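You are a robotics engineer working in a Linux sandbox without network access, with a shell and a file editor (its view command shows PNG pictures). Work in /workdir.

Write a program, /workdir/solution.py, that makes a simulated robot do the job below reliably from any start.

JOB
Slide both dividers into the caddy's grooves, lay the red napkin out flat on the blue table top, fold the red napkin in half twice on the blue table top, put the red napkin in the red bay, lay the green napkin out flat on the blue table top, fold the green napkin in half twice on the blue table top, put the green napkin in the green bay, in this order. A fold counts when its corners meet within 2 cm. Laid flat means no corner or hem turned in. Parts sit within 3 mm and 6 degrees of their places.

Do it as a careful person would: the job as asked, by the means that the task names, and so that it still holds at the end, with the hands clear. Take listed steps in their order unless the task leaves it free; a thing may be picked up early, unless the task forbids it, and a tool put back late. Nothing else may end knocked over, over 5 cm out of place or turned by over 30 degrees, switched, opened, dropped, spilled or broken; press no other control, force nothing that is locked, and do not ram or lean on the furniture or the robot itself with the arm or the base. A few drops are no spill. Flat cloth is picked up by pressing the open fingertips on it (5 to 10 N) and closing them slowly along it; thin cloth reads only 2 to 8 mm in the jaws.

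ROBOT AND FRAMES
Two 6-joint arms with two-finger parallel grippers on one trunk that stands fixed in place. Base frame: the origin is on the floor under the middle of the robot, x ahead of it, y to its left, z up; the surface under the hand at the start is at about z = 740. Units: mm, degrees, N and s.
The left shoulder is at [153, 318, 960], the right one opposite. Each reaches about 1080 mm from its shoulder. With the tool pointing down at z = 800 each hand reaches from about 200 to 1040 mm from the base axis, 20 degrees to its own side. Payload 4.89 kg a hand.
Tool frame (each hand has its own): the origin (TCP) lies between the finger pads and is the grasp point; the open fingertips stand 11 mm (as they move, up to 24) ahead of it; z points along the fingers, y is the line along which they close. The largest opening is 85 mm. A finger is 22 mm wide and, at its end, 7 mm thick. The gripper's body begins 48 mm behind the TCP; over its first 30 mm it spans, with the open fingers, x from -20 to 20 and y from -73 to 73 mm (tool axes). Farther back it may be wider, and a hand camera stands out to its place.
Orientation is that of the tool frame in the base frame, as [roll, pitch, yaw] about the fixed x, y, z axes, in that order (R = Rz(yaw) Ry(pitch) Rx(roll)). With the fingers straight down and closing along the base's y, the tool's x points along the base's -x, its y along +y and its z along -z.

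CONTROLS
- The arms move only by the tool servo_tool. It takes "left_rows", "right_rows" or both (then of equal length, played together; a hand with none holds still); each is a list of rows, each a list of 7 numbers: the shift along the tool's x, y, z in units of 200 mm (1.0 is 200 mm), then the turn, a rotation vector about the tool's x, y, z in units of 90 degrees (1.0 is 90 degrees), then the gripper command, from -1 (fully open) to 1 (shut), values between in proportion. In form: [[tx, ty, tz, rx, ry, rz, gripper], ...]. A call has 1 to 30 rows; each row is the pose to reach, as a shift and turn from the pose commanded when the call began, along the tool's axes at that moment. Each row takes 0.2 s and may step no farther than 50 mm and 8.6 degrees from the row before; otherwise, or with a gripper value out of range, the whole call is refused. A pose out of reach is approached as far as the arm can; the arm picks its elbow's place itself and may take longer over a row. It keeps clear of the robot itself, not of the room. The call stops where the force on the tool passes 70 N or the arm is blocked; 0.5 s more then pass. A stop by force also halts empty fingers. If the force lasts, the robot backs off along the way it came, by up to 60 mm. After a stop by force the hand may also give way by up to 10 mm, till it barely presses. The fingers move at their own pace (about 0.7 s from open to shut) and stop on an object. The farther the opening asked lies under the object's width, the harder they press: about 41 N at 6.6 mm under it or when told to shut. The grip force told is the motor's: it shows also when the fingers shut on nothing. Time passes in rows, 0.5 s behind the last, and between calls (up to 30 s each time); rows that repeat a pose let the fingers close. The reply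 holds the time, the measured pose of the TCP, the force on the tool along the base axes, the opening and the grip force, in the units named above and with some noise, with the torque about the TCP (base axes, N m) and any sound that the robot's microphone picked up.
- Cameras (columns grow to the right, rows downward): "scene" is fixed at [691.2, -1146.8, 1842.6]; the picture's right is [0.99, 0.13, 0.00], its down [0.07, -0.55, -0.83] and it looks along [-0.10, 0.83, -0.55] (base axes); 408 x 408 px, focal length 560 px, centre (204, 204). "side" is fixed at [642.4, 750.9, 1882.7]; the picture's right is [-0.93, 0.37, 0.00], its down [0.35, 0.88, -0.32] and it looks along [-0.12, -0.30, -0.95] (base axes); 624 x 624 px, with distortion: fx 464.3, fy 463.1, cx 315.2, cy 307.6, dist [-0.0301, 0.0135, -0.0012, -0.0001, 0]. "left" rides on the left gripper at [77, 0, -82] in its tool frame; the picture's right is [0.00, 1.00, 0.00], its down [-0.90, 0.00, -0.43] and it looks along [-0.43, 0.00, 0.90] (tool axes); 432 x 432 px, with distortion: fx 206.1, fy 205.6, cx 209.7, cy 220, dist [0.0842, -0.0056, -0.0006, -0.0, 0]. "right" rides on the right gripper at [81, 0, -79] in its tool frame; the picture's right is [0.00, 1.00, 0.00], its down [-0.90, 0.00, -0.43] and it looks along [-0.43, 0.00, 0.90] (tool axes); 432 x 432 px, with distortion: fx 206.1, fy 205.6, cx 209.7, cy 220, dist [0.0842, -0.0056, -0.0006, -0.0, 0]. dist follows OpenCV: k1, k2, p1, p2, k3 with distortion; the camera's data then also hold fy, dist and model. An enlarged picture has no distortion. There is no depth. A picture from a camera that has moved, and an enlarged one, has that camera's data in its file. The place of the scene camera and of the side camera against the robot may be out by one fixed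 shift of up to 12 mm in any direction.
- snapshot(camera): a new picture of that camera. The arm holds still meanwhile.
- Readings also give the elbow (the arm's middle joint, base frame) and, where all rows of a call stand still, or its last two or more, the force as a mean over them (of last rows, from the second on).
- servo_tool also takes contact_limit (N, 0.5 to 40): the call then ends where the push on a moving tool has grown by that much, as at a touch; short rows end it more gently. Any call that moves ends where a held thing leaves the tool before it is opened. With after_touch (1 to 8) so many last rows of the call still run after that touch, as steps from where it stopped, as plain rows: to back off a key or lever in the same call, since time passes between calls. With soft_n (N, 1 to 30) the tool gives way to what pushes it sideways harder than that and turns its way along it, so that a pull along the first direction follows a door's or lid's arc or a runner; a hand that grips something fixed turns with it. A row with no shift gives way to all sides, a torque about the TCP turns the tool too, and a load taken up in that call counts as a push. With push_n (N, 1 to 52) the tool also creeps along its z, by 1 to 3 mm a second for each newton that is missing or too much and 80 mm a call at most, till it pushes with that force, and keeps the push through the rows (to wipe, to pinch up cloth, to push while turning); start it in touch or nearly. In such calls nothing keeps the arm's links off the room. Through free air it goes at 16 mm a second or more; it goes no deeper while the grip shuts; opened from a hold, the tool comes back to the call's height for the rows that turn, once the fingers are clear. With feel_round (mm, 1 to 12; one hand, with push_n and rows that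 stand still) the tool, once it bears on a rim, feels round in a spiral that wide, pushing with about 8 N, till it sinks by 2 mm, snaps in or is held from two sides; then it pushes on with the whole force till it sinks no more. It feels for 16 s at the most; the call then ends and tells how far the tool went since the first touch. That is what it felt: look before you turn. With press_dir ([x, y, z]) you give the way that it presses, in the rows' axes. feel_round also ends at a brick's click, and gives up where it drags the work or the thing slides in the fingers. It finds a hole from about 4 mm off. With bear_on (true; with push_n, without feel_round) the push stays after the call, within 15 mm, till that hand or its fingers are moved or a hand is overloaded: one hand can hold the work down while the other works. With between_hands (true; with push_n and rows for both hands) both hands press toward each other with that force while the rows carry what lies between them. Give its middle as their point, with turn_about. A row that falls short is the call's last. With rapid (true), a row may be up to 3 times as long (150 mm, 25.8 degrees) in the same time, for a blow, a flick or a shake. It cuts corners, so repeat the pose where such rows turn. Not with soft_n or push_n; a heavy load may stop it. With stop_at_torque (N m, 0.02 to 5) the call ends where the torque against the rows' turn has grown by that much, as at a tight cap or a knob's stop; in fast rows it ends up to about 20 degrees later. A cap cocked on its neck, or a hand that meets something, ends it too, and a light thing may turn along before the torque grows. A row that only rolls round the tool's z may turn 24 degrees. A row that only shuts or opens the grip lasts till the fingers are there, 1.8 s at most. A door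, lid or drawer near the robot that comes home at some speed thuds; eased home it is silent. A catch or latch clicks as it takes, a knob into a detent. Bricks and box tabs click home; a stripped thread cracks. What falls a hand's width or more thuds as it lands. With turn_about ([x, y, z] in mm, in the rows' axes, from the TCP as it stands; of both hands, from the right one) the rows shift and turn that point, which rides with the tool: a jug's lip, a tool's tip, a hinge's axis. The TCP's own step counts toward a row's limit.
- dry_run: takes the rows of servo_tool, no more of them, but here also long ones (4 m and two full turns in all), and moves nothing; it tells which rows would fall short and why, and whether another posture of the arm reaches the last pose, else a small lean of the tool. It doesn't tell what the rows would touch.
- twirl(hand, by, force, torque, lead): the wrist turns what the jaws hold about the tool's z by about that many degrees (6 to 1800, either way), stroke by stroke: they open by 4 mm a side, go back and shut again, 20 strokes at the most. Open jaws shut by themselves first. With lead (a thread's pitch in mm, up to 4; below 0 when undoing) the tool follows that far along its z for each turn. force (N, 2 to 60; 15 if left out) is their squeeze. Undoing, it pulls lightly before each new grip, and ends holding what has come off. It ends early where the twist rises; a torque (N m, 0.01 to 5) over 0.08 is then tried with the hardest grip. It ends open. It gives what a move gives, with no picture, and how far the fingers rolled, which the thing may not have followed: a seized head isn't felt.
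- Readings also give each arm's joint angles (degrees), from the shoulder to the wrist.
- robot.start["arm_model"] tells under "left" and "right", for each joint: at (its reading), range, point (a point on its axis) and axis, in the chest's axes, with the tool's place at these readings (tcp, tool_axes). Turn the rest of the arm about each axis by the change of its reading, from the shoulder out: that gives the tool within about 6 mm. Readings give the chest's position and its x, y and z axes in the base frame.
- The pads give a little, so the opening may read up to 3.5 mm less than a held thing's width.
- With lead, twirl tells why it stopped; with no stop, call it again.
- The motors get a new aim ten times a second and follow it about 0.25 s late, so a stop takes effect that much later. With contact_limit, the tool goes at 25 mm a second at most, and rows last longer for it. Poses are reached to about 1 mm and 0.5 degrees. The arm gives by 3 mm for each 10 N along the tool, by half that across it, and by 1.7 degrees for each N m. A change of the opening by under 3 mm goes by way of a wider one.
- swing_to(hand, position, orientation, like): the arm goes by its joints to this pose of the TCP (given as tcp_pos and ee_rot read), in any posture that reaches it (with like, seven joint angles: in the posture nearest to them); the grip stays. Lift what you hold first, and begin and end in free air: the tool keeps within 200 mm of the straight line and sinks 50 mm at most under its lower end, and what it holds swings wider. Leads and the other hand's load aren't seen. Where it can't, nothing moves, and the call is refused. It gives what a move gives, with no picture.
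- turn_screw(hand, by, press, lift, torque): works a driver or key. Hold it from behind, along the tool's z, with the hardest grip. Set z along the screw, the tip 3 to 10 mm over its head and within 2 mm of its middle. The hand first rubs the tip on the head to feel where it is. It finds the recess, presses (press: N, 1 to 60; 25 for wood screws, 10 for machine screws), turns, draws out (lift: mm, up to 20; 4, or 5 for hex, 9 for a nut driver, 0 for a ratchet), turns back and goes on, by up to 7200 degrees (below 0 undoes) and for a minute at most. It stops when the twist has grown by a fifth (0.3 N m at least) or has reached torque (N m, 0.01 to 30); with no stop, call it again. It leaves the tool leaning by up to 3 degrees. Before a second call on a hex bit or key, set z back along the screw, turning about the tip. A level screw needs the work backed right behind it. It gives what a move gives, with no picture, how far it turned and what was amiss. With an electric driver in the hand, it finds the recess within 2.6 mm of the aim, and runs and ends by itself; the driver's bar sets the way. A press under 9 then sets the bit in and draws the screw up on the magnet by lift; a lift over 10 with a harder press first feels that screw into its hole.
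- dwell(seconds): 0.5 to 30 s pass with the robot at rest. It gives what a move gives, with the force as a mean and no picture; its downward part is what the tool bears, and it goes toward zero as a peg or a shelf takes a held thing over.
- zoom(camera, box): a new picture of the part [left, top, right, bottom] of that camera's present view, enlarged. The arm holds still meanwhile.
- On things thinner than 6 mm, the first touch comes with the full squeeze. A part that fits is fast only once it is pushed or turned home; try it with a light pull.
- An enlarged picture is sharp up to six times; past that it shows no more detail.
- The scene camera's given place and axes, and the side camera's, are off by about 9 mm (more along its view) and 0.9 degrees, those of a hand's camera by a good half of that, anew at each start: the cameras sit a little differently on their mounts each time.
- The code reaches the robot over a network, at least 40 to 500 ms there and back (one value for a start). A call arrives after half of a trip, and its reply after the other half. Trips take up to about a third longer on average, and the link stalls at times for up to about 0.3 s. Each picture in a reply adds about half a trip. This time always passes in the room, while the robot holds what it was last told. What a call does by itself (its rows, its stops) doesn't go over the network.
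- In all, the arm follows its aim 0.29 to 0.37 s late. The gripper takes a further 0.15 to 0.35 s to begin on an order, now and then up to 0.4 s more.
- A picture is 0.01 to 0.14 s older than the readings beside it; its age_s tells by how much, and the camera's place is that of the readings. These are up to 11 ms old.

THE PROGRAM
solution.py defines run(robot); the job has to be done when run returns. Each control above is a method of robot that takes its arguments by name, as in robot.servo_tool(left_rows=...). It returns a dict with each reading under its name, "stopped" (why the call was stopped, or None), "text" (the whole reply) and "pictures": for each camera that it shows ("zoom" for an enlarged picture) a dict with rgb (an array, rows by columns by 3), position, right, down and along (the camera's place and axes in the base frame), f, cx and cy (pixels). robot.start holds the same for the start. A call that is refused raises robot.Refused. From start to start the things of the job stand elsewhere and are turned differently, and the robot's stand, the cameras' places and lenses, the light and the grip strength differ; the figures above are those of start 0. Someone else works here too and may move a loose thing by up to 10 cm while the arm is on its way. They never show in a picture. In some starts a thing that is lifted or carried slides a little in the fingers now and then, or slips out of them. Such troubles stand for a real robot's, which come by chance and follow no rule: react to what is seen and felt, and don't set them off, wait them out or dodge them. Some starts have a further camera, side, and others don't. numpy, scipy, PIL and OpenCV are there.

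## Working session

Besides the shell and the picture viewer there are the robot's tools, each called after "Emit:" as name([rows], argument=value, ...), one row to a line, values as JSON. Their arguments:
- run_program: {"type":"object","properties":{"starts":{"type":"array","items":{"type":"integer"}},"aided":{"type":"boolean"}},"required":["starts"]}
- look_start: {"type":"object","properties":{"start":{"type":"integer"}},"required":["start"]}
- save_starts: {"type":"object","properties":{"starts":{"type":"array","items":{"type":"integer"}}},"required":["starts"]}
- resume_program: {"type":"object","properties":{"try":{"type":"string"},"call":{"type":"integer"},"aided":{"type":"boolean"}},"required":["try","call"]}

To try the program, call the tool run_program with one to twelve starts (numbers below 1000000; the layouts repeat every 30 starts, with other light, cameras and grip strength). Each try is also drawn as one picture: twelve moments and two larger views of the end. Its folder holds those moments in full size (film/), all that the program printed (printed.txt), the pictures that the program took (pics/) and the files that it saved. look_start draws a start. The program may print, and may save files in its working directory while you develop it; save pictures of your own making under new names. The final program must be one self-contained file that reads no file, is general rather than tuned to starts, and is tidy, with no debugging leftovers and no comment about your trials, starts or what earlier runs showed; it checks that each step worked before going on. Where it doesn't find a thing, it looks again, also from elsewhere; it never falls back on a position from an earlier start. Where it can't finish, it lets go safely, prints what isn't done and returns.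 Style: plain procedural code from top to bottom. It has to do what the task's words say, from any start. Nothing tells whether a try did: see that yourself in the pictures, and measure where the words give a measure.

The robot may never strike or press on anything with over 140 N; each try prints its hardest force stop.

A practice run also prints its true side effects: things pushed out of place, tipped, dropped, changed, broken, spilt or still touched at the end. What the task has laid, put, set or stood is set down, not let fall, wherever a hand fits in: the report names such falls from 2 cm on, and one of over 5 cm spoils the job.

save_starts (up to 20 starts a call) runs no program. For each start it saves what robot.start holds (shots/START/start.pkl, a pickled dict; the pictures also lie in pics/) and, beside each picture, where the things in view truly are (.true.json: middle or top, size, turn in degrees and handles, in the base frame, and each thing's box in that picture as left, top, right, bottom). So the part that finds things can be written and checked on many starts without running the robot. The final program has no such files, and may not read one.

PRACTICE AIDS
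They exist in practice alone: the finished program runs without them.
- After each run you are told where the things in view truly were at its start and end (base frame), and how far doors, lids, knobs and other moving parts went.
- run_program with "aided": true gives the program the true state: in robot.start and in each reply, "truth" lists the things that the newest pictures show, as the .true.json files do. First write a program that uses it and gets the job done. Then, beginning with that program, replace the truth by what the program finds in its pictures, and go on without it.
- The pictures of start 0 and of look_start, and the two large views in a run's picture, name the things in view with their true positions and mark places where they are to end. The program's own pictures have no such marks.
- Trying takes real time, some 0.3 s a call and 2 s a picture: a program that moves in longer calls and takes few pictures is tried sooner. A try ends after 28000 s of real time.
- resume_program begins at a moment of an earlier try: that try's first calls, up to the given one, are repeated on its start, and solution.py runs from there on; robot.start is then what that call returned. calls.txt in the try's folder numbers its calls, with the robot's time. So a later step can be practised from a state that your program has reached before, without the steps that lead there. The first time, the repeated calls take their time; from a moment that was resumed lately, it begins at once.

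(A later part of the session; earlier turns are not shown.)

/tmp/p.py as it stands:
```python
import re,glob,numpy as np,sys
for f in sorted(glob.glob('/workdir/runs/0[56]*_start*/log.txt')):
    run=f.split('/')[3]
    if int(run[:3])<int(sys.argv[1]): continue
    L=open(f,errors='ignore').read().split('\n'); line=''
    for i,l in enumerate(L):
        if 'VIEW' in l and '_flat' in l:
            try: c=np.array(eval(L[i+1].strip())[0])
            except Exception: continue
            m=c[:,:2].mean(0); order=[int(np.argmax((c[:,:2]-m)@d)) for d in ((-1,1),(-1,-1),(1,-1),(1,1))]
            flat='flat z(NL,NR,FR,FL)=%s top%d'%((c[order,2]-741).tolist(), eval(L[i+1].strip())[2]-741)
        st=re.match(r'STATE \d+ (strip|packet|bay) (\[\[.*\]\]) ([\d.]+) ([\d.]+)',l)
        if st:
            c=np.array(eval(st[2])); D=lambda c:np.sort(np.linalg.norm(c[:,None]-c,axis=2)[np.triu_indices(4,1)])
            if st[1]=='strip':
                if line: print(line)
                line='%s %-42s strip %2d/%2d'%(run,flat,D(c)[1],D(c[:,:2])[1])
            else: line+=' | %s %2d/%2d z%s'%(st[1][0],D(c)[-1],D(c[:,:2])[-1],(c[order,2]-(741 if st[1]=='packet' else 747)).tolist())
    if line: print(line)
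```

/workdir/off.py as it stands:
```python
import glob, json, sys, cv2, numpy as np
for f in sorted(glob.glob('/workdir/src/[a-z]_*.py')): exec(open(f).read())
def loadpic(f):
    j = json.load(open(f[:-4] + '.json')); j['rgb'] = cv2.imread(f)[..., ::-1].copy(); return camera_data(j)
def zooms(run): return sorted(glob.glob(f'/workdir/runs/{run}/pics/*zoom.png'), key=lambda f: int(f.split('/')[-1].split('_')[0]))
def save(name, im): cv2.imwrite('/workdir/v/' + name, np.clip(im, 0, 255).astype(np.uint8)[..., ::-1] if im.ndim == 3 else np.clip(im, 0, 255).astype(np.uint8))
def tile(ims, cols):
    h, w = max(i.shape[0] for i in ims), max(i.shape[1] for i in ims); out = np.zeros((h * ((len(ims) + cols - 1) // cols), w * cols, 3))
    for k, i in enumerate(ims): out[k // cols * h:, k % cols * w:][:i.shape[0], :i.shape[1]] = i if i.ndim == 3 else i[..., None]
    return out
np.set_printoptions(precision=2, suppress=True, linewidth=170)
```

```bash
cd /workdir; python3 brief.py 066; python3 /tmp/p.py 66
```

```text
#132r 01_heap@192:.33 r212 hems[75. 59.] t0.55/0.30 g62/22/0 02_kite:.28 L343 [ 93. 143.] weak 03_tria:.54 sharp 04_laid:1.01 r40 c4 ^-1 c5 ^-1 c6 ^-2 c5 ^2 09_flat:1.01 r40 10_stri@387:.53 <4,7> 11_alon:.48 a1 r3 [ 4. -1.] s2.4 12_pack:.28 <<10>> STOP:slip 13_edge:.27 a45 [ 6. -3.] s65.5 14_edge:.27 a45 [ 6. -2.] s4.3 15_bay:None <<7>> 16_bay:None <<7>> DONE 
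#132g 17_heap@570:.26 r161 hems[98. 80.] t0.18/0.34 18_draw:.31 g16/52/45 19_kite:.28 L363 [0. 0.] 20_tria:.47 sharp 21_laid:.93 r177 NEAR-11/1.2/lean0 weak weak 22_laid:.98 r45 FAR3/1.4/lean0 23_laid:1.03 r0 c5 ^0 c1 ^10 c3 ^-1 c2 ^1 28_flat:1.03 r0 29_stri@910:.52 <5,14> STOP:slip 30_alon:.48 a1 r0 [2. 1.] s2.2 31_pack:.28 <<13>> 32_edge:.26 a45 [ 4. -1.] s4.8 33_bay:None <<11>> 34_bay:None <<12>> DONE PUT 
#132g EXTRA fish282 
#132g 35_heap@1083:None PUT fish151 
     36_heap@1114:None PUT fish153 
     37_heap@1145:None PUT fish124 
     38_heap@1176:None PUT fish167 
     39_heap@1207:None PUT fish137 
     40_heap@1238:None PUT fish185 FAILED
#133r 01_heap@156:.33 r217 hems[78. 59.] t0.54/0.30 g62/22/0 02_kite:.26 L343 [ 87. 114.] 03_tria:.52 sharp 04_laid:1.03 r7 c2 ^1 c1 ^5 c2 ^-0 c1 ^4 09_flat:1.03 r6 10_stri@348:.53 <2,4> STOP:slip 11_alon:.46 a3 r313 [-11.  -7.] 12_alon:.52 a-1 r28 [26.  0.] 13_alon:.48 a0 r6 [1. 2.] s2.0 14_pack:.27 <<3>> 15_edge:.26 a43 [3. 1.] s3.7 16_bay:None <<9>> 17_bay:None <<9>> DONE 
#133g 18_heap@526:.26 r161 hems[98. 81.] t0.16/0.32 19_draw:.31 g16/52/45 20_kite:.28 L369 [ 49. 100.] 21_tria:.41 blunt 22_laid:.97 r40 c1 ^2 c2 ^4 c0 ^-1 c16 ^8 27_side:.22 S c27 ^12 U1.9^8 cNone 30_flat:.96 NEAR0/0.1/lean0 weak STOP:slip 31_laid:1.0 r15 c2 ^1 c3 ^8 c0 ^-1 c8 ^14 U2.1^8 c7 ^6 I c14 ^5 38_side:.37 S c9 ^2 40_flat:1.01 r10 41_stri@960:.52 <10,30> STOP:slip 42_alon:.47 a0 r0 [2. 1.] s2.1 43_pack:.27 <<33>> 44_edge:.26 a45 [4. 1.] s3.7 45_bay:None <<28>> 46_bay:None <<27>> DONE PUT
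#134r 01_heap@154:.33 r219 hems[78. 60.] t0.55/0.31 g62/22/0 02_kite:.29 L348 [120. 105.] 03_tria:.55 sharp 04_laid:1.02 r8 c2 ^-2 c6 ^14 U2.2^8 c8 ^3 I c2 ^3 c2 ^-1 c2 ^-2 11_flat:1.03 r0 12_stri@378:.53 <1,5> STOP:slip 13_alon:.49 a0 r0 [ 5. -3.] s2.1 14_pack:.27 <<11>> 15_edge:.25 a44 [-1. -1.] s3.5 16_bay:None <<12>> 17_bay:None <<13>> DONE 
#134g 18_heap@521:.26 r161 hems[98. 83.] t0.21/0.32 19_draw:.32 g16/52/45 STOP:slip PUT 
     20_heap@575:.21 r126 hems[0. 0.] t0.17/0.25 g40/40/0 21_kite:.08 L240 [0. 0.] g40/40/0 weak weak STOP:slip PUT 
     22_heap@688:.32 r197 hems[44. 60.] t0.12/0.16 23_draw:.34 g40/40/0 24_kite:.26 L316 [0. 0.] 25_tria:.34 PUT 
     26_heap@811:.46 r79 hems[197. 188.] t0.75/0.77 g16/52/45 27_kite:.26 L349 [0. 0.] 28_tria:.35 blunt 29_laid:.87 r142 NEAR-13/1.0/lean0 weak 30_laid:.99 r14 c16 ^8 32_side:.26 S c4 ^-4 c8 ^4 I c3 ^7 c1 ^2 c2 ^-0 38_flat:.96 r69 FAR2/1.0/lean0 weak 39_laid:.98 r82 NEAR-7/0.3/lean0 weak STOP:slip 40_laid:1.01 r6 c2 ^-4 c5 ^9 c2 ^-1 c4 ^-1 45_flat:1.01 r6 46_stri@1255:.52 <6,15> STOP:slip 47_alon:.47 a0 r0 [ 3. -0.] s2.1 48_pack:.28 <<9>> 49_edge:.26 a44 [ 3. -1.] s4.1
#135r 01_heap@209:.33 r212 hems[75. 60.] t0.60/0.37 g62/22/0 02_kite:.31 L342 [ 84. 134.] weak 03_tria:.51 sharp 04_laid:1.03 r4 c3 ^-2 c10 ^19 U1.8^8 c3 ^-1 c8 ^-2 I c6 ^-2 c4 ^0 11_flat:1.04 r9 12_stri@452:.54 <1,6> STOP:slip 13_alon:.48 a0 r0 [ 2. -1.] s2.6 14_pack:.28 <<11>> 15_edge:.27 a45 [5. 2.] s3.9 16_bay:None <<12>> 17_bay:None <<12>> DONE 
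#135g 18_heap@602:.26 r162 hems[100.  81.] t0.21/0.37 19_draw:.32 g16/52/45 20_kite:.27 L340 [0. 0.] 21_tria:.39 sharp 22_laid:.85 r317 NEAR-16/0.3/lean0 weak weak 23_laid:.93 r57 FAR-5/0.8/lean0 24_laid:.95 r78 NEAR3/0.1/lean0 STOP:slip 25_laid:.98 r49 FAR-2/0.3/lean0 26_laid:1.01 r25 c1 ^-2 c1 ^2 c2 ^0 c2 ^-2 31_flat:1.01 r23 32_stri@1058:.52 <5,9> 33_alon:.47 a0 r0 [ 2. -2.] s2.5 34_pack:.27 <<14>> 35_edge:.26 a45 [ 4. -2.] s4.6 36_bay:None <<10>> 37_bay:None <<10>> DONE PUT
#136r 01_heap@150:.33 r213 hems[78. 59.] t0.60/0.37 g62/22/0 02_kite:.3 L346 [ 90. 142.] 03_tria:.57 sharp 04_laid:1.04 r0 c1 ^-1 c2 ^3 c1 ^-1 c1 ^3 09_flat:1.03 r0 10_stri@334:.53 <2,5> STOP:slip 11_alon:.48 a0 r0 [3. 2.] s2.3 12_pack:.28 <<6>> 13_edge:.26 a44 [ 5. -0.] s4.0 14_bay:None <<11>> 15_bay:None <<8>> DONE 
#136g 16_heap@478:.27 r163 hems[98. 81.] t0.22/0.36 17_draw:.32 g16/52/45 18_kite:.27 L326 [0. 0.] 19_tria:.37 sharp 20_laid:.83 r296 NEAR-20/0.3/lean0 weak 21_laid:.95 r88 FAR-4/0.6/lean0 22_laid:1.02 r4 c4 ^-0 c1 ^4 c1 ^5 U1.5^8 c11 ^4 I c7 ^3 c2 ^3 29_flat:1.02 r0 30_stri@838:.52 <8,11> STOP:slip 31_alon:.48 a0 r5 [3. 0.] s2.6 32_pack:.28 <<10>> 33_edge:.27 a44 [ 7. -1.] s4.0 34_bay:None <<12>> 35_bay:None <<11>> DONE PUT 
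#136g EXTRA fish391 
#136g 36_heap@1000:None PUT fish356 
     37_heap@1029:None PUT fish388 
     38_heap@1058:None PUT fish442 PUT STOP:slip fish0 
     39_heap@1141:.28 r112 hems[126. 150.] t0.74/0.76 g16/52/45 40_kite:.23 L337 [72. 78.] 41_tria:.52 sharp 42_laid:.96 r135 NEAR0/0.1/lean0 weak weak 43_laid:1.01 r27 c4 ^-0 c7 ^2 I c1 ^-1 c1 ^1 c1 ^3 49_flat:1.01 r31
#137r 01_heap@146:.33 r218 hems[75. 58.] t0.57/0.32 g62/22/0 02_kite:.31 L344 [135.  60.] 03_tria:.6 sharp 04_laid:1.02 r22 c2 ^-0 c2 ^-0 c0 ^-1 c2 ^2 09_flat:1.02 r22 10_stri@314:.53 <2,5> STOP:slip 11_alon:.48 a0 r0 [ 2. -1.] s2.2 12_pack:.27 <<7>> STOP:slip 13_edge:.26 a44 [ 5. -1.] s4.4 14_bay:None <<11>> 15_bay:None <<11>> DONE 
#137g 16_heap@456:.26 r159 hems[98. 81.] t0.21/0.31 17_draw:.32 g16/52/45 18_kite:.26 L329 [30. 90.] 19_tria:.44 sharp double2.9 
     20_heap@611:.47 r306 hems[68. 42.] t0.71/0.56 g62/22/0 21_kite:.05 L215 [0. 0.] g40/40/0 22_kite:.14 L244 [0. 0.] g40/40/0 23_kite:.26 L356 [52. 72.] weak 24_tria:.4 sharp double2.7 
     25_heap@872:.41 r177 hems[59. 46.] t0.68/0.72 g62/22/0 26_kite:.16 L277 [57. 97.] g16/52/45 27_kite:.24 L373 [0. 0.] 28_tria:.48 sharp 29_laid:.84 r279 NEAR-19/0.3/lean0 weak STOP:slip 30_laid:1.01 r10 c1 ^2 c1 ^1 c4 ^4 c8 ^7 I c3 ^5 36_flat:1.01 r10 37_stri@1182:.52 <3,8> STOP:slip 38_alon:.47 a1 r2 [ 2. -1.]
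#138r 01_heap@177:.33 r212 hems[78. 60.] t0.57/0.32 g62/22/0 02_kite:.32 L344 [ 93. 150.] 03_tria:.55 sharp 04_laid:1.04 r0 c1 ^-0 c1 ^-1 c1 ^-1 c1 ^3 09_flat:1.03 r0 10_stri@387:.53 <3,6> STOP:slip 11_alon:.48 a0 r0 [3. 0.] s2.8 12_pack:.28 <<9>> STOP:slip 13_edge:.27 a45 [ 7. -1.] s4.6 14_bay:None <<6>> 15_bay:None <<5>> DONE 
#138g 16_heap@550:.26 r161 hems[98. 81.] t0.18/0.31 17_draw:.32 g62/22/0 18_kite:.27 L359 [0. 0.] 19_tria:.6 sharp 20_laid:.91 r169 NEAR76/0.6/lean16 21_laid:1.0 r11 c0 ^0 c0 ^0 c11 ^3 I c7 ^5 U1.2^8 c3 ^-2 c2 ^-2 28_flat:1.0 r10 29_stri@872:.52 <2,6> 30_alon:.47 a0 r0 [3. 1.] s1.8 31_pack:.27 <<8>> 32_edge:.25 a43 [ 0. -4.] s4.5 33_bay:None <<8>> 34_bay:None <<9>> DONE PUT 
#138g EXTRA fish286 
#138g 35_heap@1058:None PUT fish246 
     36_heap@1091:None PUT fish243 
     37_heap@1124:None PUT fish221 
     38_heap@1157:None PUT fish225 
     39_heap@1190:None PUT fish254 
     40_heap@1224:None PUT fish247 FAILED
#139r 01_heap@138:.33 r211 hems[77. 59.] t0.58/0.33 g62/22/0 02_kite:.3 L329 [ 89. 131.] 03_tria:.5 sharp 04_laid:1.03 r9 c5 ^-1 c2 ^-0 c3 ^7 U0.1^8 c3 ^6 U0.1^4 c2 ^6 U0.0^2 c3 ^6 c1 ^-0 12_flat:1.03 r6 13_stri@365:.53 <3,5> STOP:slip 14_alon:.48 a1 r0 [2. 1.] s2.1 15_pack:.27 <<12>> STOP:slip 16_edge:.26 a45 [ 6. -0.] s4.4 17_bay:None <<14>> 18_bay:None <<13>> DONE 
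#139g 19_heap@505:.26 r161 hems[98. 81.] t0.18/0.33 20_draw:.32 g16/52/45 21_kite:.28 L355 [ 70. 113.] 22_tria:.44 sharp 
     23_heap@635:.68 r386 hems[259. 163.] t0.73/0.76 g58/18/-45 24_kite:.22 L348 [37. 57.] 25_tria:.61 sharp 26_laid:.87 r333 NEAR1/0.2/lean0 weak 27_laid:.99 r62 FAR1/0.2/lean0 28_laid:1.03 r9 c1 ^6 c1 ^6 c2 ^-1 c2 ^1 33_flat:1.03 r8 34_stri@919:.52 <8,9> STOP:slip 35_alon:.48 a0 r0 [2. 1.] s2.4 36_pack:.27 <<14>> STOP:slip 37_edge:.26 a45 [ 5. -2.] s5.0 38_bay:None <<8>> 39_bay:None <<6>> DONE PUT
#140r 01_heap@145:.34 r215 hems[78. 60.] t0.60/0.37 g62/22/0 02_kite:.31 L352 [ 99. 113.] 03_tria:.6 sharp 04_laid:.97 r86 NEAR0/0.1/lean0 weak weak STOP:slip 05_laid:1.01 r17 c5 ^-3 c5 ^-2 c6 ^1 c3 ^-1 10_flat:1.02 r16 11_stri@393:.53 <3,5> STOP:slip 12_alon:.48 a1 r1 [ 2. -2.] s3.1 13_pack:.28 <<9>> 14_edge:.27 a45 [6. 1.] s4.2 15_bay:None <<5>> 16_bay:None <<5>> DONE 
#140g 17_heap@541:.27 r163 hems[100.  81.] t0.21/0.33 18_draw:.32 g16/52/45 19_kite:.26 L360 [ 60. 114.] 20_tria:.38 sharp 21_laid:.76 r428 NEAR-21/1.3/lean0 weak 22_laid:1.01 r37 c3 ^-3 c5 ^7 c10 ^0 I c9 ^-0 c4 ^1 28_flat:1.01 r38 29_stri@822:.53 <5,16> STOP:slip 30_alon:.47 a0 r0 [ 2. -2.] s2.8 31_pack:.28 <<12>> STOP:slip 32_edge:.26 a44 [ 2. -0.] s4.6 33_bay:None <<5>> 34_bay:None <<5>> DONE PUT 
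#140g EXTRA fish446 PUT fish0 
#140g 35_heap@1039:.2 r107 hems[ 99. 135.] t0.72/0.67 g16/52/45 PUT 
     36_heap@1089:.21 r111 hems[60. 80.] t0.66/0.55 g62/22/0 PUT 
     37_heap@1148:.22 r123 hems[ 57. 108.] t0.70/0.57 g16/52/45 38_kite:.11 L269 [0. 0.] g40/40/0 39_kite:.24 L304 [117. 144.] 40_tria:.46 sharp
#141r 01_heap@184:.33 r217 hems[76. 60.] t0.58/0.33 g62/22/0 02_kite:.3 L346 [ 96. 135.] 03_tria:.57 sharp 04_laid:1.02 r37 c1 ^-1 c12 ^2 07_side:.26 I c7 ^9 c0 ^8 U0.0^8 c1 ^4 c3 ^0 12_flat:1.02 r24 13_stri@442:.53 <3,16> STOP:slip 14_alon:.48 a0 r0 [ 3. -0.] s2.3 15_pack:.28 <<14>> STOP:slip 16_edge:.26 a44 [2. 3.] s4.1 17_bay:None <<12>> 18_bay:None <<12>> DONE 
#141g 19_heap@612:.26 r160 hems[98. 81.] t0.20/0.35 20_draw:.32 g16/52/45 STOP:slip PUT 
     21_heap@680:.19 r113 hems[0. 0.] t0.17/0.14 g40/40/0 22_kite:.16 L254 [87. 84.] g62/22/0 weak 23_kite:.22 L301 [42. 61.] 24_tria:.45 sharp 
     25_heap@904:.5 r318 hems[195.  45.] t0.70/0.67 g58/18/-45 26_kite:.11 L269 [0. 0.] g40/40/0 27_kite:.15 L259 [30. 57.] g40/40/0 28_kite:.19 L268 [0. 0.] weak 29_tria:.35 sharp 
     30_heap@1199:.33 r115 hems[0. 0.] t0.43/0.05 g40/40/0
#142r 01_heap@154:.34 r214 hems[78. 60.] t0.60/0.36 g62/22/0 02_kite:.38 L348 [111. 125.] weak 03_tria:.6 sharp 04_laid:.97 r75 NEAR3/0.5/lean0 weak STOP:slip 05_laid:1.0 r90 FAR-1/0.4/lean0 06_laid:1.05 r2 c0 ^2 c2 ^-0 c2 ^12 U1.9^8 c6 ^0 c2 ^6 12_flat:1.03 r12 13_stri@498:.53 <3,6> STOP:slip 14_alon:.48 a0 r0 [ 2. -2.] s1.8 15_pack:.28 <<7>> 16_edge:.27 a44 [5. 0.] s3.6 17_bay:None <<8>> 18_bay:None <<8>> DONE 
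#142g 19_heap@645:.27 r162 hems[100.  81.] t0.19/0.37 20_draw:.32 g16/52/45 21_kite:.29 L355 [51. 96.] 22_tria:.47 sharp 23_laid:.96 r152 NEAR-8/1.6/lean0 weak 24_laid:1.0 r55 FAR3/0.3/lean0 weak weak 25_laid:1.02 r2 c3 ^-2 c2 ^6 c0 ^0 c3 ^1 30_flat:1.02 r3 31_stri@999:.53 <6,14> STOP:slip 32_alon:.48 a0 r0 [ 3. -2.] s2.3 33_pack:.27 <<7>> STOP:slip 34_edge:.26 a44 [ 8. -2.] STOP:slip 35_edge:.26 a44 [ 1. -1.] s3.4 36_bay:None <<10>> 37_bay:None <<10>> DONE PUT 
#142g EXTRA fish482 PUT fish3 
#142g 38_heap@1267:.31 r187 hems[0. 0.] t0.22/0.10 g40/40/0 39_kite:.1 L219 [69. 87.] g62/22/0 weak 40_kite:.5 L371 [0. 0.]

066_start132 flat z(NL,NR,FR,FL)=[0, 0, 0, 2] top16     strip  7/ 7 | p 10/10 z[0, 2, 4, 0] | b  7/ 6 z[0, 3, 3, 0] | b  7/ 6 z[0, 2, 3, 0]
066_start132 flat z(NL,NR,FR,FL)=[0, 11, 0, 1] top11    strip 14/ 7 | p 13/ 7 z[0, 0, 11, 0] | b 11/ 9 z[1, 1, 7, 0] | b 12/ 9 z[1, 1, 7, 0]
066_start133 flat z(NL,NR,FR,FL)=[0, 5, 0, 5] top17     strip  4/ 4 | p  3/ 2 z[0, 1, 2, 0] | b  9/ 9 z[1, 1, 2, 0] | b  9/ 9 z[1, 1, 2, 0]
066_start133 flat z(NL,NR,FR,FL)=[0, 7, 0, 0] top12     strip 30/30 | p 33/33 z[6, 7, 9, 4] | b 28/28 z[4, 5, 9, 2] | b 27/27 z[0, 1, 4, 1]
066_start134 flat z(NL,NR,FR,FL)=[0, 4, 1, 0] top7      strip  5/ 3 | p 11/ 7 z[0, 2, 9, 0] | b 12/10 z[1, 3, 8, 1] | b 13/11 z[1, 3, 8, 1]
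066_start134 flat z(NL,NR,FR,FL)=[0, 9, 0, 0] top9      strip 15/11 | p  9/ 6 z[0, 1, 7, 0]
066_start135 flat z(NL,NR,FR,FL)=[0, 0, 0, 1] top11     strip  6/ 5 | p 11/11 z[0, 0, 2, 0] | b 12/12 z[1, 2, 3, 0] | b 12/12 z[1, 2, 3, 0]
066_start135 flat z(NL,NR,FR,FL)=[0, 4, 3, 0] top9      strip  9/ 6 | p 14/11 z[1, 0, 9, 0] | b 10/10 z[1, 1, 8, 1] | b 10/10 z[1, 1, 7, 1]
066_start136 flat z(NL,NR,FR,FL)=[0, 4, 0, 3] top8      strip  5/ 5 | p  6/ 6 z[0, 1, 2, 0] | b 11/ 9 z[0, 1, 6, 0] | b  8/ 8 z[0, 1, 4, 0]
066_start136 flat z(NL,NR,FR,FL)=[1, 6, 4, 4] top6      strip 11/ 8 | p 10/ 6 z[1, 1, 9, 0] | b 12/ 9 z[1, 2, 8, 0] | b 11/ 9 z[1, 1, 7, 0]
066_start137 flat z(NL,NR,FR,FL)=[0, 0, 0, 3] top10     strip  5/ 5 | p  7/ 6 z[0, 2, 2, 0] | b 11/ 9 z[1, 6, 6, 0] | b 11/ 9 z[1, 5, 5, 0]
066_start137 flat z(NL,NR,FR,FL)=[2, 0, 4, 7] top12     strip  8/ 5
066_start138 flat z(NL,NR,FR,FL)=[0, 0, 0, 3] top10     strip  6/ 6 | p  9/ 9 z[0, 2, 2, -1] | b  6/ 5 z[0, 3, 5, 0] | b  5/ 5 z[0, 1, 3, 0]
066_start138 flat z(NL,NR,FR,FL)=[0, 4, 0, 0] top13     strip  6/ 6 | p  8/ 8 z[1, 1, 2, 0] | b  8/ 8 z[0, 2, 3, 0] | b  9/ 9 z[0, 2, 3, 0]
066_start139 flat z(NL,NR,FR,FL)=[0, 0, 8, 0] top12     strip  5/ 3 | p 12/ 5 z[1, 2, 12, 0] | b 14/ 6 z[1, 2, 13, 0] | b 13/ 5 z[1, 2, 12, 0]
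066_start139 flat z(NL,NR,FR,FL)=[7, 7, 0, 1] top9      strip  9/ 4 | p 14/ 6 z[7, 6, 14, 0] | b  8/ 3 z[5, 5, 10, 2] | b  6/ 4 z[4, 5, 8, 2]
066_start140 flat z(NL,NR,FR,FL)=[0, 0, 0, 0] top12     strip  5/ 5 | p  9/ 9 z[1, 0, 3, 0] | b  5/ 5 z[1, 0, 2, 0] | b  5/ 5 z[1, 1, 2, 0]
066_start140 flat z(NL,NR,FR,FL)=[0, 8, 0, 2] top17     strip 16/14 | p 12/10 z[2, 1, 9, 0] | b  5/ 4 z[0, 1, 5, 0] | b  5/ 4 z[0, 1, 5, 0]
066_start141 flat z(NL,NR,FR,FL)=[0, 10, 7, 0] top10    strip 16/10 | p 14/ 4 z[0, 1, 13, -1] | b 12/ 5 z[1, 1, 11, 0] | b 12/ 5 z[1, 1, 11, 0]
066_start142 flat z(NL,NR,FR,FL)=[4, 0, 0, 8] top8      strip  6/ 4 | p  7/ 7 z[0, 1, 3, 0] | b  8/ 8 z[3, 3, 5, 0] | b  8/ 8 z[1, 1, 3, 0]
066_start142 flat z(NL,NR,FR,FL)=[0, 7, 0, 1] top8      strip 14/11 | p  7/ 5 z[0, 2, 5, 0] | b 10/10 z[0, 3, 5, 0] | b 10/10 z[0, 2, 5, 0]
```

```bash
cd /workdir && cut -c1-220 runs/066_start143/log.txt; grep -c ERROR runs/066_start*/log.txt
```

```text
68 [88] caddy [588.9  44.2 746.    0.1]
76 [101] divider [604.  288.1 -88.2] False
      truth [([604.0, 288.0, 766.0], -88.0, 0), ([690.0, 375.0, 766.0], -107.0, 0)]
86 [119] held check [588.9  44.9 746.    0.1]
92 [128] probe True 0.04 [0.4, 0.1, -1.1] 36.3
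      truth [([566.0, 44.0, 809.0], -90.0, 2), ([690.0, 375.0, 766.0], -107.0, 0)]
100 [141] down -0.4 [0.5, -0.3, 0.1] [-0.04, 0.01, -0.01]
107 [150] sits red 0 True -0.3
109 [152] fitted red True
115 [160] caddy [588.3  42.9 746.    0.3]
123 [172] divider [ 690.   374.3 -107.5] False
      truth [([567.0, 44.0, 772.0], -90.0, 0), ([690.0, 375.0, 766.0], -107.0, 0)]
   STOP 138.9 stopped in row 11 (left hand): the held thing left the tool; the commanded pose is now the measured one | 
146 [202] sits green 0 False -6.0
154 [215] caddy [588.   43.  746.    0.3]
161 [227] divider [662.6 274.5 -98.3] False
      truth [([567.0, 44.0, 772.0], -90.0, 0), ([660.0, 258.0, 766.0], -99.0, 0)]
173 [244] held check [588.6  42.8 746.    0.5]
178 [252] probe True 0.03 [-0.2, 0.1, -0.4] 37.6
      truth [([567.0, 44.0, 772.0], -90.0, 0), ([611.0, 26.0, 810.0], -90.0, 2)]
184 [263] down 16.7 [0.4, -0.7, 1.3] [0.06, -0.07, -0.02]
201 [292] caddy [588.2  42.8 746.    0.3]
210 [308] divider [663.8 273.8 -97.9] False
      truth [([567.0, 44.0, 772.0], -90.0, 0), ([661.0, 256.0, 766.0], -98.0, 0)]
225 [329] held check [588.6  42.9 746.    0.4]
233 [341] probe True 0.04 [-0.1, -0.4, -1.0] 37.8
      truth [([567.0, 44.0, 772.0], -90.0, 0), ([611.0, 25.0, 809.0], -89.0, 2)]
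239 [352] down 17.0 [-0.5, -0.2, 0.1] [0.04, -0.01, 0.04]
256 [380] caddy [588.   42.7 746.    0.4]
265 [395] divider [666.8 286.2 -97.7] False
      truth [([567.0, 44.0, 772.0], -90.0, 0), ([662.0, 254.0, 766.0], -98.0, 0)]
281 [419] held check [588.5  42.9 746.    0.4]
289 [433] probe True 0.04 [0.3, -0.1, -0.9] 42.2
      truth [([567.0, 44.0, 772.0], -90.0, 0), ([611.0, 11.0, 811.0], -90.0, 1)]
296 [445] down 17.0 [-0.1, 0.0, 0.3] [0.09, 0.01, -0.02]
312 [470] caddy [588.2  42.8 746.    0.4]
321 [485] divider [664.5 283.1 -97.9] False
      truth [([567.0, 44.0, 772.0], -90.0, 0), ([661.0, 253.0, 788.0], -97.0, 13)]
334 [506] held check [588.4  42.9 746.    0.5]
339 [514] probe False 0.02 [-0.2, -0.3, -0.8] 32.0
      truth [([567.0, 44.0, 772.0], -90.0, 0), ([611.0, 13.0, 826.0], -90.0, 13)]
342 [519] down 1.1 [0.9, -0.4, 0.3] [0.07, -0.01, -0.04]
349 [529] sits green 0 True 18.7
353 [536] sits green 70 True 36.0
359 [545] sits green -70 True 1.6
363 [551] sits green 0 True 19.0
371 [562] caddy [588.1  42.9 746.    0.4]
388 [583] tap 748.0
396 [593] tap 748.0
404 [604] tap 748.0
414 [617] caddy [588.2  42.7 746.    0.3]
430 [637] tap 748.0
439 [648] tap 748.0
447 [656] tap 748.0
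456 [667] caddy [588.1  42.8 746.    0.4]
473 [690] tap 748.0
481 [701] tap 748.0
490 [716] tap 748.0
500 [729] caddy [588.3  42.8 746.    0.3]
517 [751] tap 748.0
525 [763] tap 748.0
533 [774] tap 748.0
543 [788] caddy [588.2  42.8 746.    0.3]
560 [815] tap 748.0
569 [829] tap 748.0
578 [842] tap 748.0
587 [856] caddy [588.2  42.9 746.    0.3]
604 [879] tap 748.0
612 [892] tap 748.0
621 [906] tap 748.0
631 [921] caddy [588.2  42.7 746.    0.3]
648 [947] tap 748.0
656 [960] tap 748.0
664 [973] tap 748.0
666 [975] fitted green False
666 [975] put down [] []
runs/066_start132/log.txt:0
runs/066_start133/log.txt:0
runs/066_start134/log.txt:0
runs/066_start135/log.txt:0
runs/066_start136/log.txt:0
runs/066_start137/log.txt:0
runs/066_start138/log.txt:0
runs/066_start139/log.txt:0
runs/066_start140/log.txt:0
runs/066_start141/log.txt:0
runs/066_start142/log.txt:0
runs/066_start143/log.txt:0
```

```bash
cd /workdir && ls runs/066_start143/pics | head -80 | tr '\n' ' '; cat runs/066_start143/calls.txt | grep -n -i zoom | head -60 | cut -c1-120
```

```text
000_left.json 000_left.png 000_right.json 000_right.png 000_scene.json 000_scene.png 000_side.json 000_side.png 005_zoom.json 005_zoom.png 007_zoom.json 007_zoom.png 010_zoom.json 010_zoom.png 012_zoom.json 012_zoom.png 015_zoom.json 015_zoom.png 017_zoom.json 017_zoom.png 022_zoom.json 022_zoom.png 025_zoom.json 025_zoom.png 027_zoom.json 027_zoom.png 030_zoom.json 030_zoom.png 032_zoom.json 032_zoom.png 037_zoom.json 037_zoom.png 040_zoom.json 040_zoom.png 042_zoom.json 042_zoom.png 045_zoom.json 045_zoom.png 048_zoom.json 048_zoom.png 050_zoom.json 050_zoom.png 058_zoom.json 058_zoom.png 074_zoom.json 074_zoom.png 077_zoom.json 077_zoom.png 079_zoom.json 079_zoom.png 082_zoom.json 082_zoom.png 101_zoom.json 101_zoom.png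 103_zoom.json 103_zoom.png 106_zoom.json 106_zoom.png 108_zoom.json 108_zoom.png 116_zoom.json 116_zoom.png 129_zoom.json 129_zoom.png 131_zoom.json 131_zoom.png 134_zoom.json 134_zoom.png 136_zoom.json 136_zoom.png 138_zoom.json 138_zoom.png 148_zoom.json 148_zoom.png 164_zoom.json 164_zoom.png 166_zoom.json 166_zoom.png 169_zoom.json 169_zoom.png 4:4 7.5 s zoom
6:6 10.9 s zoom
8:8 14.7 s zoom
10:10 18.6 s zoom
12:12 22.5 s zoom
14:14 25.1 s zoom
18:18 35.3 s zoom
20:20 39.1 s zoom
22:22 43.2 s zoom
24:24 47.0 s zoom
26:26 49.7 s zoom
30:30 59.0 s zoom
32:32 61.4 s zoom
34:34 63.6 s zoom
36:36 67.8 s zoom
38:38 73.8 s zoom
40:40 75.9 s zoom
46:46 86.9 s zoom
59:59 111.1 s zoom
61:61 115.3 s zoom
63:63 121.0 s zoom
65:65 123.0 s zoom
81:81 149.9 s zoom
83:83 154.2 s zoom
85:85 159.7 s zoom
87:87 161.7 s zoom
94:94 173.5 s zoom
105:105 197.0 s zoom
107:107 201.2 s zoom
109:109 206.5 s zoom
111:111 208.5 s zoom
113:113 210.6 s zoom
122:122 225.0 s zoom
136:136 251.7 s zoom
138:138 256.1 s zoom
140:140 261.4 s zoom
142:142 263.5 s zoom
144:144 265.6 s zoom
154:154 281.7 s zoom
168:168 307.8 s zoom
170:170 312.1 s zoom
172:172 317.3 s zoom
174:174 319.4 s zoom
176:176 321.5 s zoom
184:184 334.8 s zoom
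204:204 366.9 s zoom
206:206 371.2 s zoom
208:208 376.5 s zoom
217:217 409.7 s zoom
219:219 414.1 s zoom
221:221 419.4 s zoom
230:230 452.4 s zoom
232:232 456.7 s zoom
234:234 462.0 s zoom
243:243 496.4 s zoom
245:245 500.6 s zoom
247:247 505.9 s zoom
256:256 538.9 s zoom
258:258 543.2 s zoom
260:260 549.4 s zoom
```

View /workdir/runs/066_start143/film.png

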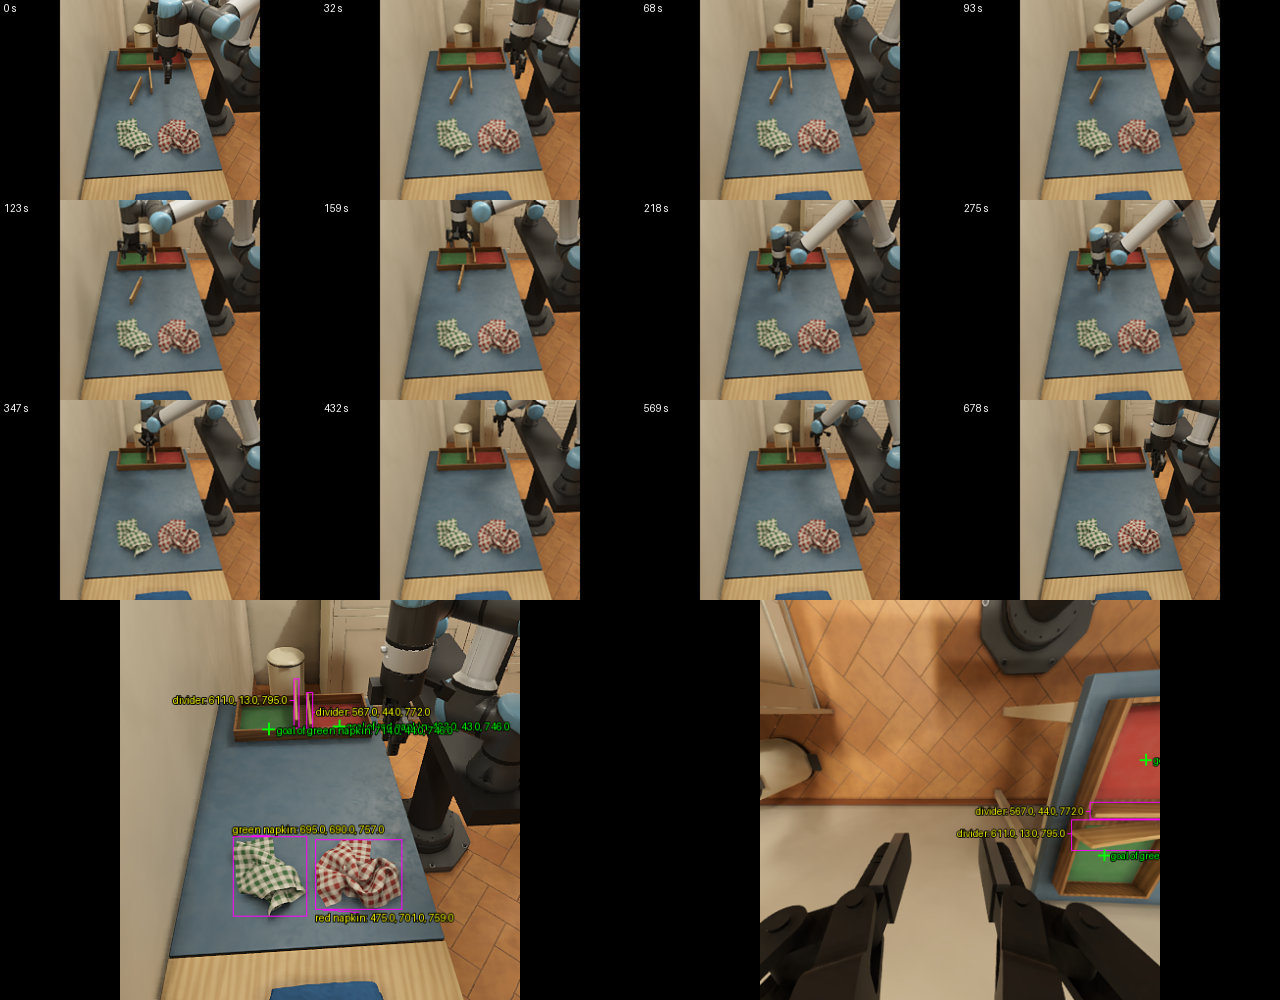

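```bash
cd /workdir && python3 - <<'EOF'
import glob,cv2,numpy as np
f=sorted(glob.glob('runs/066_start143/pics/*_zoom.png')); print([x[-12:-9] for x in f])
ims=[cv2.imread(f[i]) for i in (21,25,31,37,47,48)]
cv2.imwrite('v/a.png',np.vstack([np.hstack(ims[:3]),np.hstack(ims[3:])]))
EOF
```

```text
['005', '007', '010', '012', '015', '017', '022', '025', '027', '030', '032', '037', '040', '042', '045', '048', '050', '058', '074', '077', '079', '082', '101', '103', '106', '108', '116', '129', '131', '134', '136', '138', '148', '164', '166', '169', '171', '173', '184', '199', '202', '204', '206', '208', '217', '239', '241', '243', '254', '256', '258', '268', '271', '273', '283', '285', '287', '298', '300', '302', '312', '314', '316', '326', '328', '331']
```

View /workdir/v/a.png

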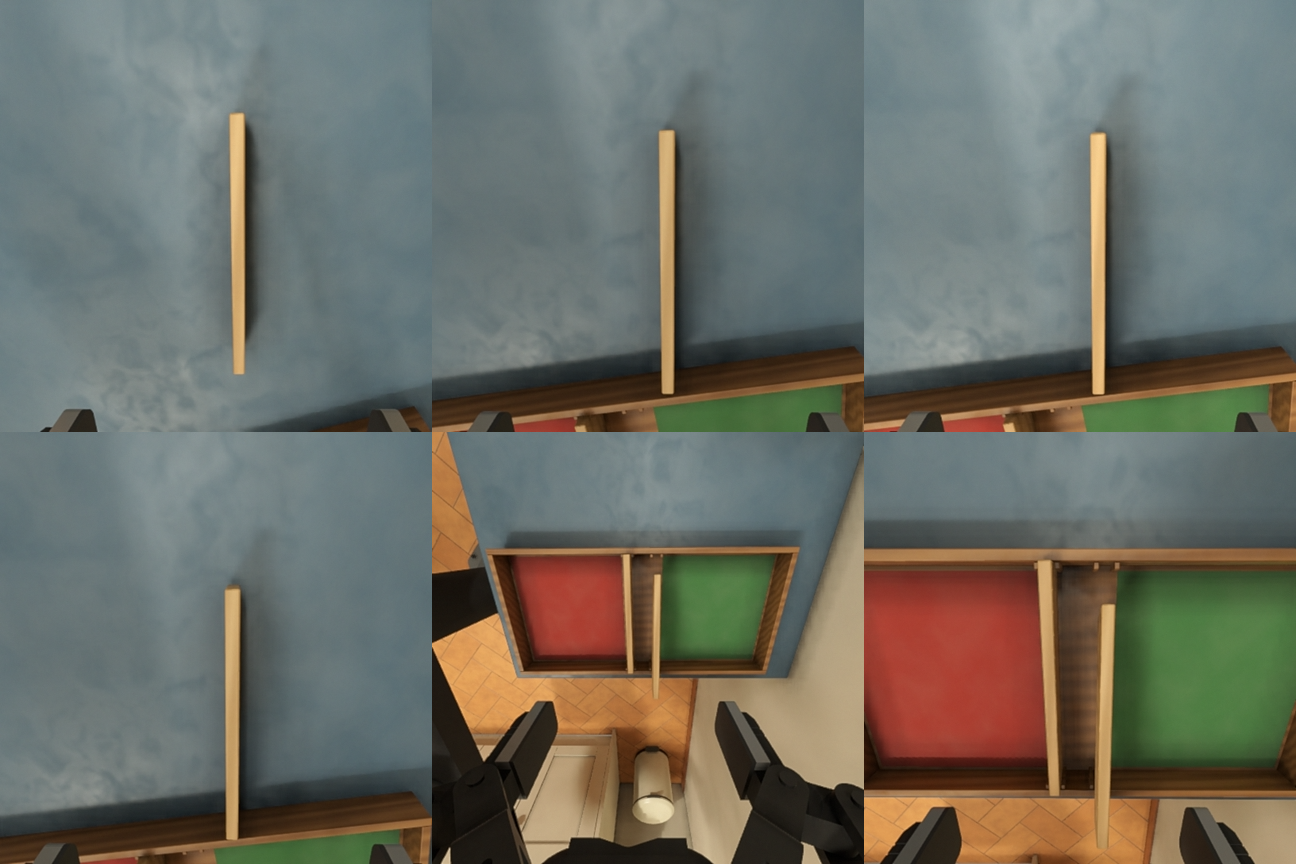

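```bash
cd /workdir && cat seq.py views.py; cat runs/066_start143/pics/108_zoom.json; grep -n -A12 "VIEW 3[5-9]_\|VIEW 4[01]_" runs/066_start133/log.txt | cut -c1-230 | head -90
```

```text
"""seq.py cols half px run:start:names ... : chosen VIEW moments"""
import sys; A=sys.argv[:]; sys.argv=['x']; __name__='m'; exec(open('/workdir/views.py').read())
ims=[]
for a in A[4:]:
    run,s,names=a.split(':')
    for n in names.split(','): ims+=[draw(f,int(A[2]),int(A[3])) for f in sorted(glob.glob(f'/workdir/runs/{run}_start{s}/*{n}*.pkl'))]
save('a.png',tile(ims,int(A[1])))
"""views.py run tag [cols] [half]: top views of the saved VIEW moments with truth corners (cyan) and found ones (yellow)."""
exec(open('/workdir/off.py').read()); import pickle, re
def load(f):
    d = pickle.load(open(f, 'rb')); world.update(d['world']); return d
def files(run, tag): return sorted(glob.glob(f'/workdir/runs/{run}_start*/*_{tag}.pkl'), key=lambda f: (int(re.findall(r'start(\d+)', f)[0]), f))
def draw(f, half=210, px=400):
    d = load(f); c = np.array(d['truth'][0], float) if d['truth'] else np.zeros((0, 3))
    mid = (d['box'][0] + d['box'][1]) / 2 if d['box'] else c[:, :2].mean(0); step = 2 * half / px
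    v = cloth_view(d['picture'], d['colour'], mid - half, mid + half)
    if v and 'bay' not in f: mid = (v['outline'].min(0) + v['outline'].max(0)) / 2
    if 'bay' in f: mid = bay_middle(world['caddy'], d['colour'])[:2]
    im = np.ascontiguousarray(np.clip(top_view(d['picture'], mid - half, mid + half, 747 if 'bay' in f else 741, step)['rgb'], 0, 255).astype(np.uint8)[:px, :px])
    P = lambda p: tuple(int(k) for k in ((p[:2] - mid + half) / step)[::-1])
    for i, p in enumerate(c): cv2.circle(im, P(p), 3, (0, 255, 255), 1); cv2.putText(im, str(i), P(p + (-4, 4, 0)), 0, 0.45, (0, 0, 200), 1)
    for k in (find_corners(v) if v and 'bay' not in f else []): cv2.line(im, P(k['tip']), P(k['tip'] - 12 * towards(k['inward'])), (255, 255, 0), 1); cv2.putText(im, '%d' % (k['score'] * 100), P(k['tip'] - 22 * towards(k['inward']) + (4, -8)), 0, 0.4, (255, 255, 0), 1)
    cv2.putText(im, re.findall(r'start(\d+)', f)[0] + ' ' + f.split('/')[-1][:-4] + (' %.2f' % v['area'] if v else ''), (3, 13), 0, 0.45, (255, 255, 255), 1)
    return im
if __name__ == '__main__':
    a = sys.argv; save('a.png', tile([draw(f, int(a[4]) if len(a) > 4 else 210, int(a[5]) if len(a) > 5 else 400) for t in a[2].split(',') for f in files(a[1], t)], int(a[3]) if len(a) > 3 else 4))
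{"position": [674.1, 352.0, 1065.8], "right": [0.9888, -0.1495, 0.0001], "down": [-0.1348, -0.8912, 0.4329], "along": [-0.0646, -0.4282, -0.9014], "f": 397.2, "cx": 239.6, "cy": 322.5, "age_s": 0.025}276:833 [2546] VIEW 35_corner 0.26 [([680.0, 321.0], 135, 0.83), ([510.0, 503.0], -46, 0.82)]
277-       ([[677, 189, 741], [663, 484, 740], [382, 504, 741], [375, 206, 748]], 0.96, 755.0)
278-833 [2546] corner {'tip': array([670.6, 487.1]), 'inward': -134.65509321869115, 'short': 7.632059415806947, 'skew': 0.2527796629917415}
279-833 [2546] note ^14
280-841 [2560] uncurl 2.1^8
281:858 [2599] VIEW 36_corner 0.28 [([510.0, 510.0], -48, 0.81), ([687.0, 321.0], 135, 0.68)]
282-       ([[684, 196, 741], [660, 478, 741], [387, 510, 741], [382, 213, 748]], 0.97, 752.0)
283-858 [2599] corner {'tip': array([673.4, 496.7]), 'inward': -132.45601639773403, 'short': 7.270600040304017, 'skew': 0.28459235977017233}
284-858 [2599] note ^6
285-869 [2626] note I
286:878 [2640] VIEW 37_corner 0.37 [([705.0, 321.0], 133, 0.89), ([510.0, 527.0], -46, 0.83)]
287-       ([[705, 216, 741], [678, 499, 741], [406, 526, 741], [403, 228, 748]], 0.97, 752.0)
288-878 [2640] corner {'tip': array([702.5, 516.2]), 'inward': -135.56501925369227, 'short': 14.17053168784426, 'skew': 0.12660149404146864}
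289-878 [2640] note ^5
290:881 [2644] VIEW 38_side 0.37 [([705.0, 321.0], 133, 0.89), ([510.0, 527.0], -46, 0.83)]
291-       ([[705, 216, 741], [678, 499, 741], [406, 526, 741], [403, 228, 748]], 0.97, 752.0)
292-896 [2681] note S
293:905 [2693] VIEW 39_corner 0.37 [([705.0, 321.0], 133, 0.89), ([510.0, 527.0], -46, 0.83), ([693.0, 512.0], -147, 0.77)]
294-       ([[705, 216, 741], [683, 499, 741], [406, 526, 741], [403, 228, 748]], 0.97, 753.0)
295-905 [2693] corner {'tip': array([700.5, 515.5]), 'inward': -135.91096661339552, 'short': 9.446501672592229, 'skew': 0.180146258099905}
296-905 [2693] note ^2
297:912 [2702] VIEW 40_flat 1.01 [([406.0, 527.0], -40, 0.91), ([401.0, 227.0], 45, 0.88), ([705.0, 216.0], 134, 0.87), ([693.0, 513.0], -144, 0.71)]
298-       ([[705, 216, 741], [683, 499, 741], [406, 526, 741], [403, 228, 748]], 0.97, 753.0)
299-912 [2702] box (array([556.4, 374.4]), -1.2291946411132812, array([300.8, 302.9])) 0.99
300-912 [2702] note r10
301-912 [2703] fold 1 at [559.3 512. ] [552.7 237.4]
302-935 [2768] shut {'left': (2.3, 4.6, 1.9, 16.6), 'right': (2.9, 5.1, 1.6, 44.1)}
303-       ([[689, 214, 741], [667, 501, 741], [423, 528, 741], [422, 226, 748]], 0.87, 757.0)
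304-939 [2791] carried {'left': ([289.0, 502.0, 905.0], 1.9), 'right': ([289.0, 228.0, 905.0], 1.6)}
305-       ([[289, 204, 769], [277, 488, 791], [264, 512, 770], [267, 215, 774]], 0.12, 918.0)
306-STATE 939 hang 1 [[289, 204, 769], [277, 488, 791], [264, 512, 770], [267, 215, 774]] 309.0 918.0 [1.9, 1.6]
307-946 [2835] carried {'left': ([604.0, 502.0, 749.0], 1.9), 'right': ([604.0, 228.0, 749.0], 1.6)}
308-       ([[468, 207, 743], [488, 494, 746], [467, 516, 749], [472, 213, 749]], 0.49, 763.0)
309:960 [2859] VIEW 41_strip 0.52 [([469.0, 520.0], -44, 0.88), ([468.0, 208.0], 47, 0.77)]
310-       ([[467, 207, 743], [489, 494, 746], [468, 516, 749], [472, 214, 749]], 0.5, 756.0)
311-STATE 960 strip [[467, 207, 743], [489, 494, 746], [468, 516, 749], [472, 214, 749]] 309.0 756.0 []
312-960 [2859] box (array([541. , 364.5]), 90.24589519202709, array([308.7, 153.5])) 1.0
313-   STOP 977.2 stopped in row 1 (left hand): the held thing left the tool; the commanded pose is now the measured one | 
314-984 [2931] VIEW 42_along 0.47 [([602.0, 794.0], -134, 0.9), ([322.0, 639.0], 47, 0.79), ([322.0, 790.0], -42, 0.73)]
315-       ([[299, 789, 718], [576, 770, 746], [597, 792, 748], [295, 785, 736]], 0.49, 758.0)
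316-STATE 984 along [[299, 789, 718], [576, 770, 746], [597, 792, 748], [295, 785, 736]] 302.0 758.0 []
317-984 [2931] box (array([461.4, 718.8]), 0.941616952419281, array([278.6, 151.8])) 1.0
318-984 [2931] note a0 r0 [2. 1.]
319-984 [2931] turn [596.6 789.5] [312.  731.1] 0.94 [278.6 151.8]
320-STATE 994 lifted [[291, 784, 732], [576, 770, 746], [597, 792, 749], [296, 786, 745]] 307.0 758.0 []
321-STATE 997 clamped [[289, 788, 740], [576, 770, 746], [596, 793, 749], [295, 787, 751]] 307.0 758.0 [2.1]
```

```bash
cd /workdir && cat off.py; python3 seq.py 4 130 340 066:133:26_,28_,29_,35_,36_,37_,39_,40_,41_,43_,46_ 066:140:26_
```

```text
import glob, json, sys, cv2, numpy as np
for f in sorted(glob.glob('/workdir/src/[a-z]_*.py')): exec(open(f).read())
def loadpic(f):
    j = json.load(open(f[:-4] + '.json')); j['rgb'] = cv2.imread(f)[..., ::-1].copy(); return camera_data(j)
def zooms(run): return sorted(glob.glob(f'/workdir/runs/{run}/pics/*zoom.png'), key=lambda f: int(f.split('/')[-1].split('_')[0]))
def save(name, im): cv2.imwrite('/workdir/v/' + name, np.clip(im, 0, 255).astype(np.uint8)[..., ::-1] if im.ndim == 3 else np.clip(im, 0, 255).astype(np.uint8))
def tile(ims, cols):
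    h, w = max(i.shape[0] for i in ims), max(i.shape[1] for i in ims); out = np.zeros((h * ((len(ims) + cols - 1) // cols), w * cols, 3))
    for k, i in enumerate(ims): out[k // cols * h:, k % cols * w:][:i.shape[0], :i.shape[1]] = i if i.ndim == 3 else i[..., None]
    return out
np.set_printoptions(precision=2, suppress=True, linewidth=170)
```

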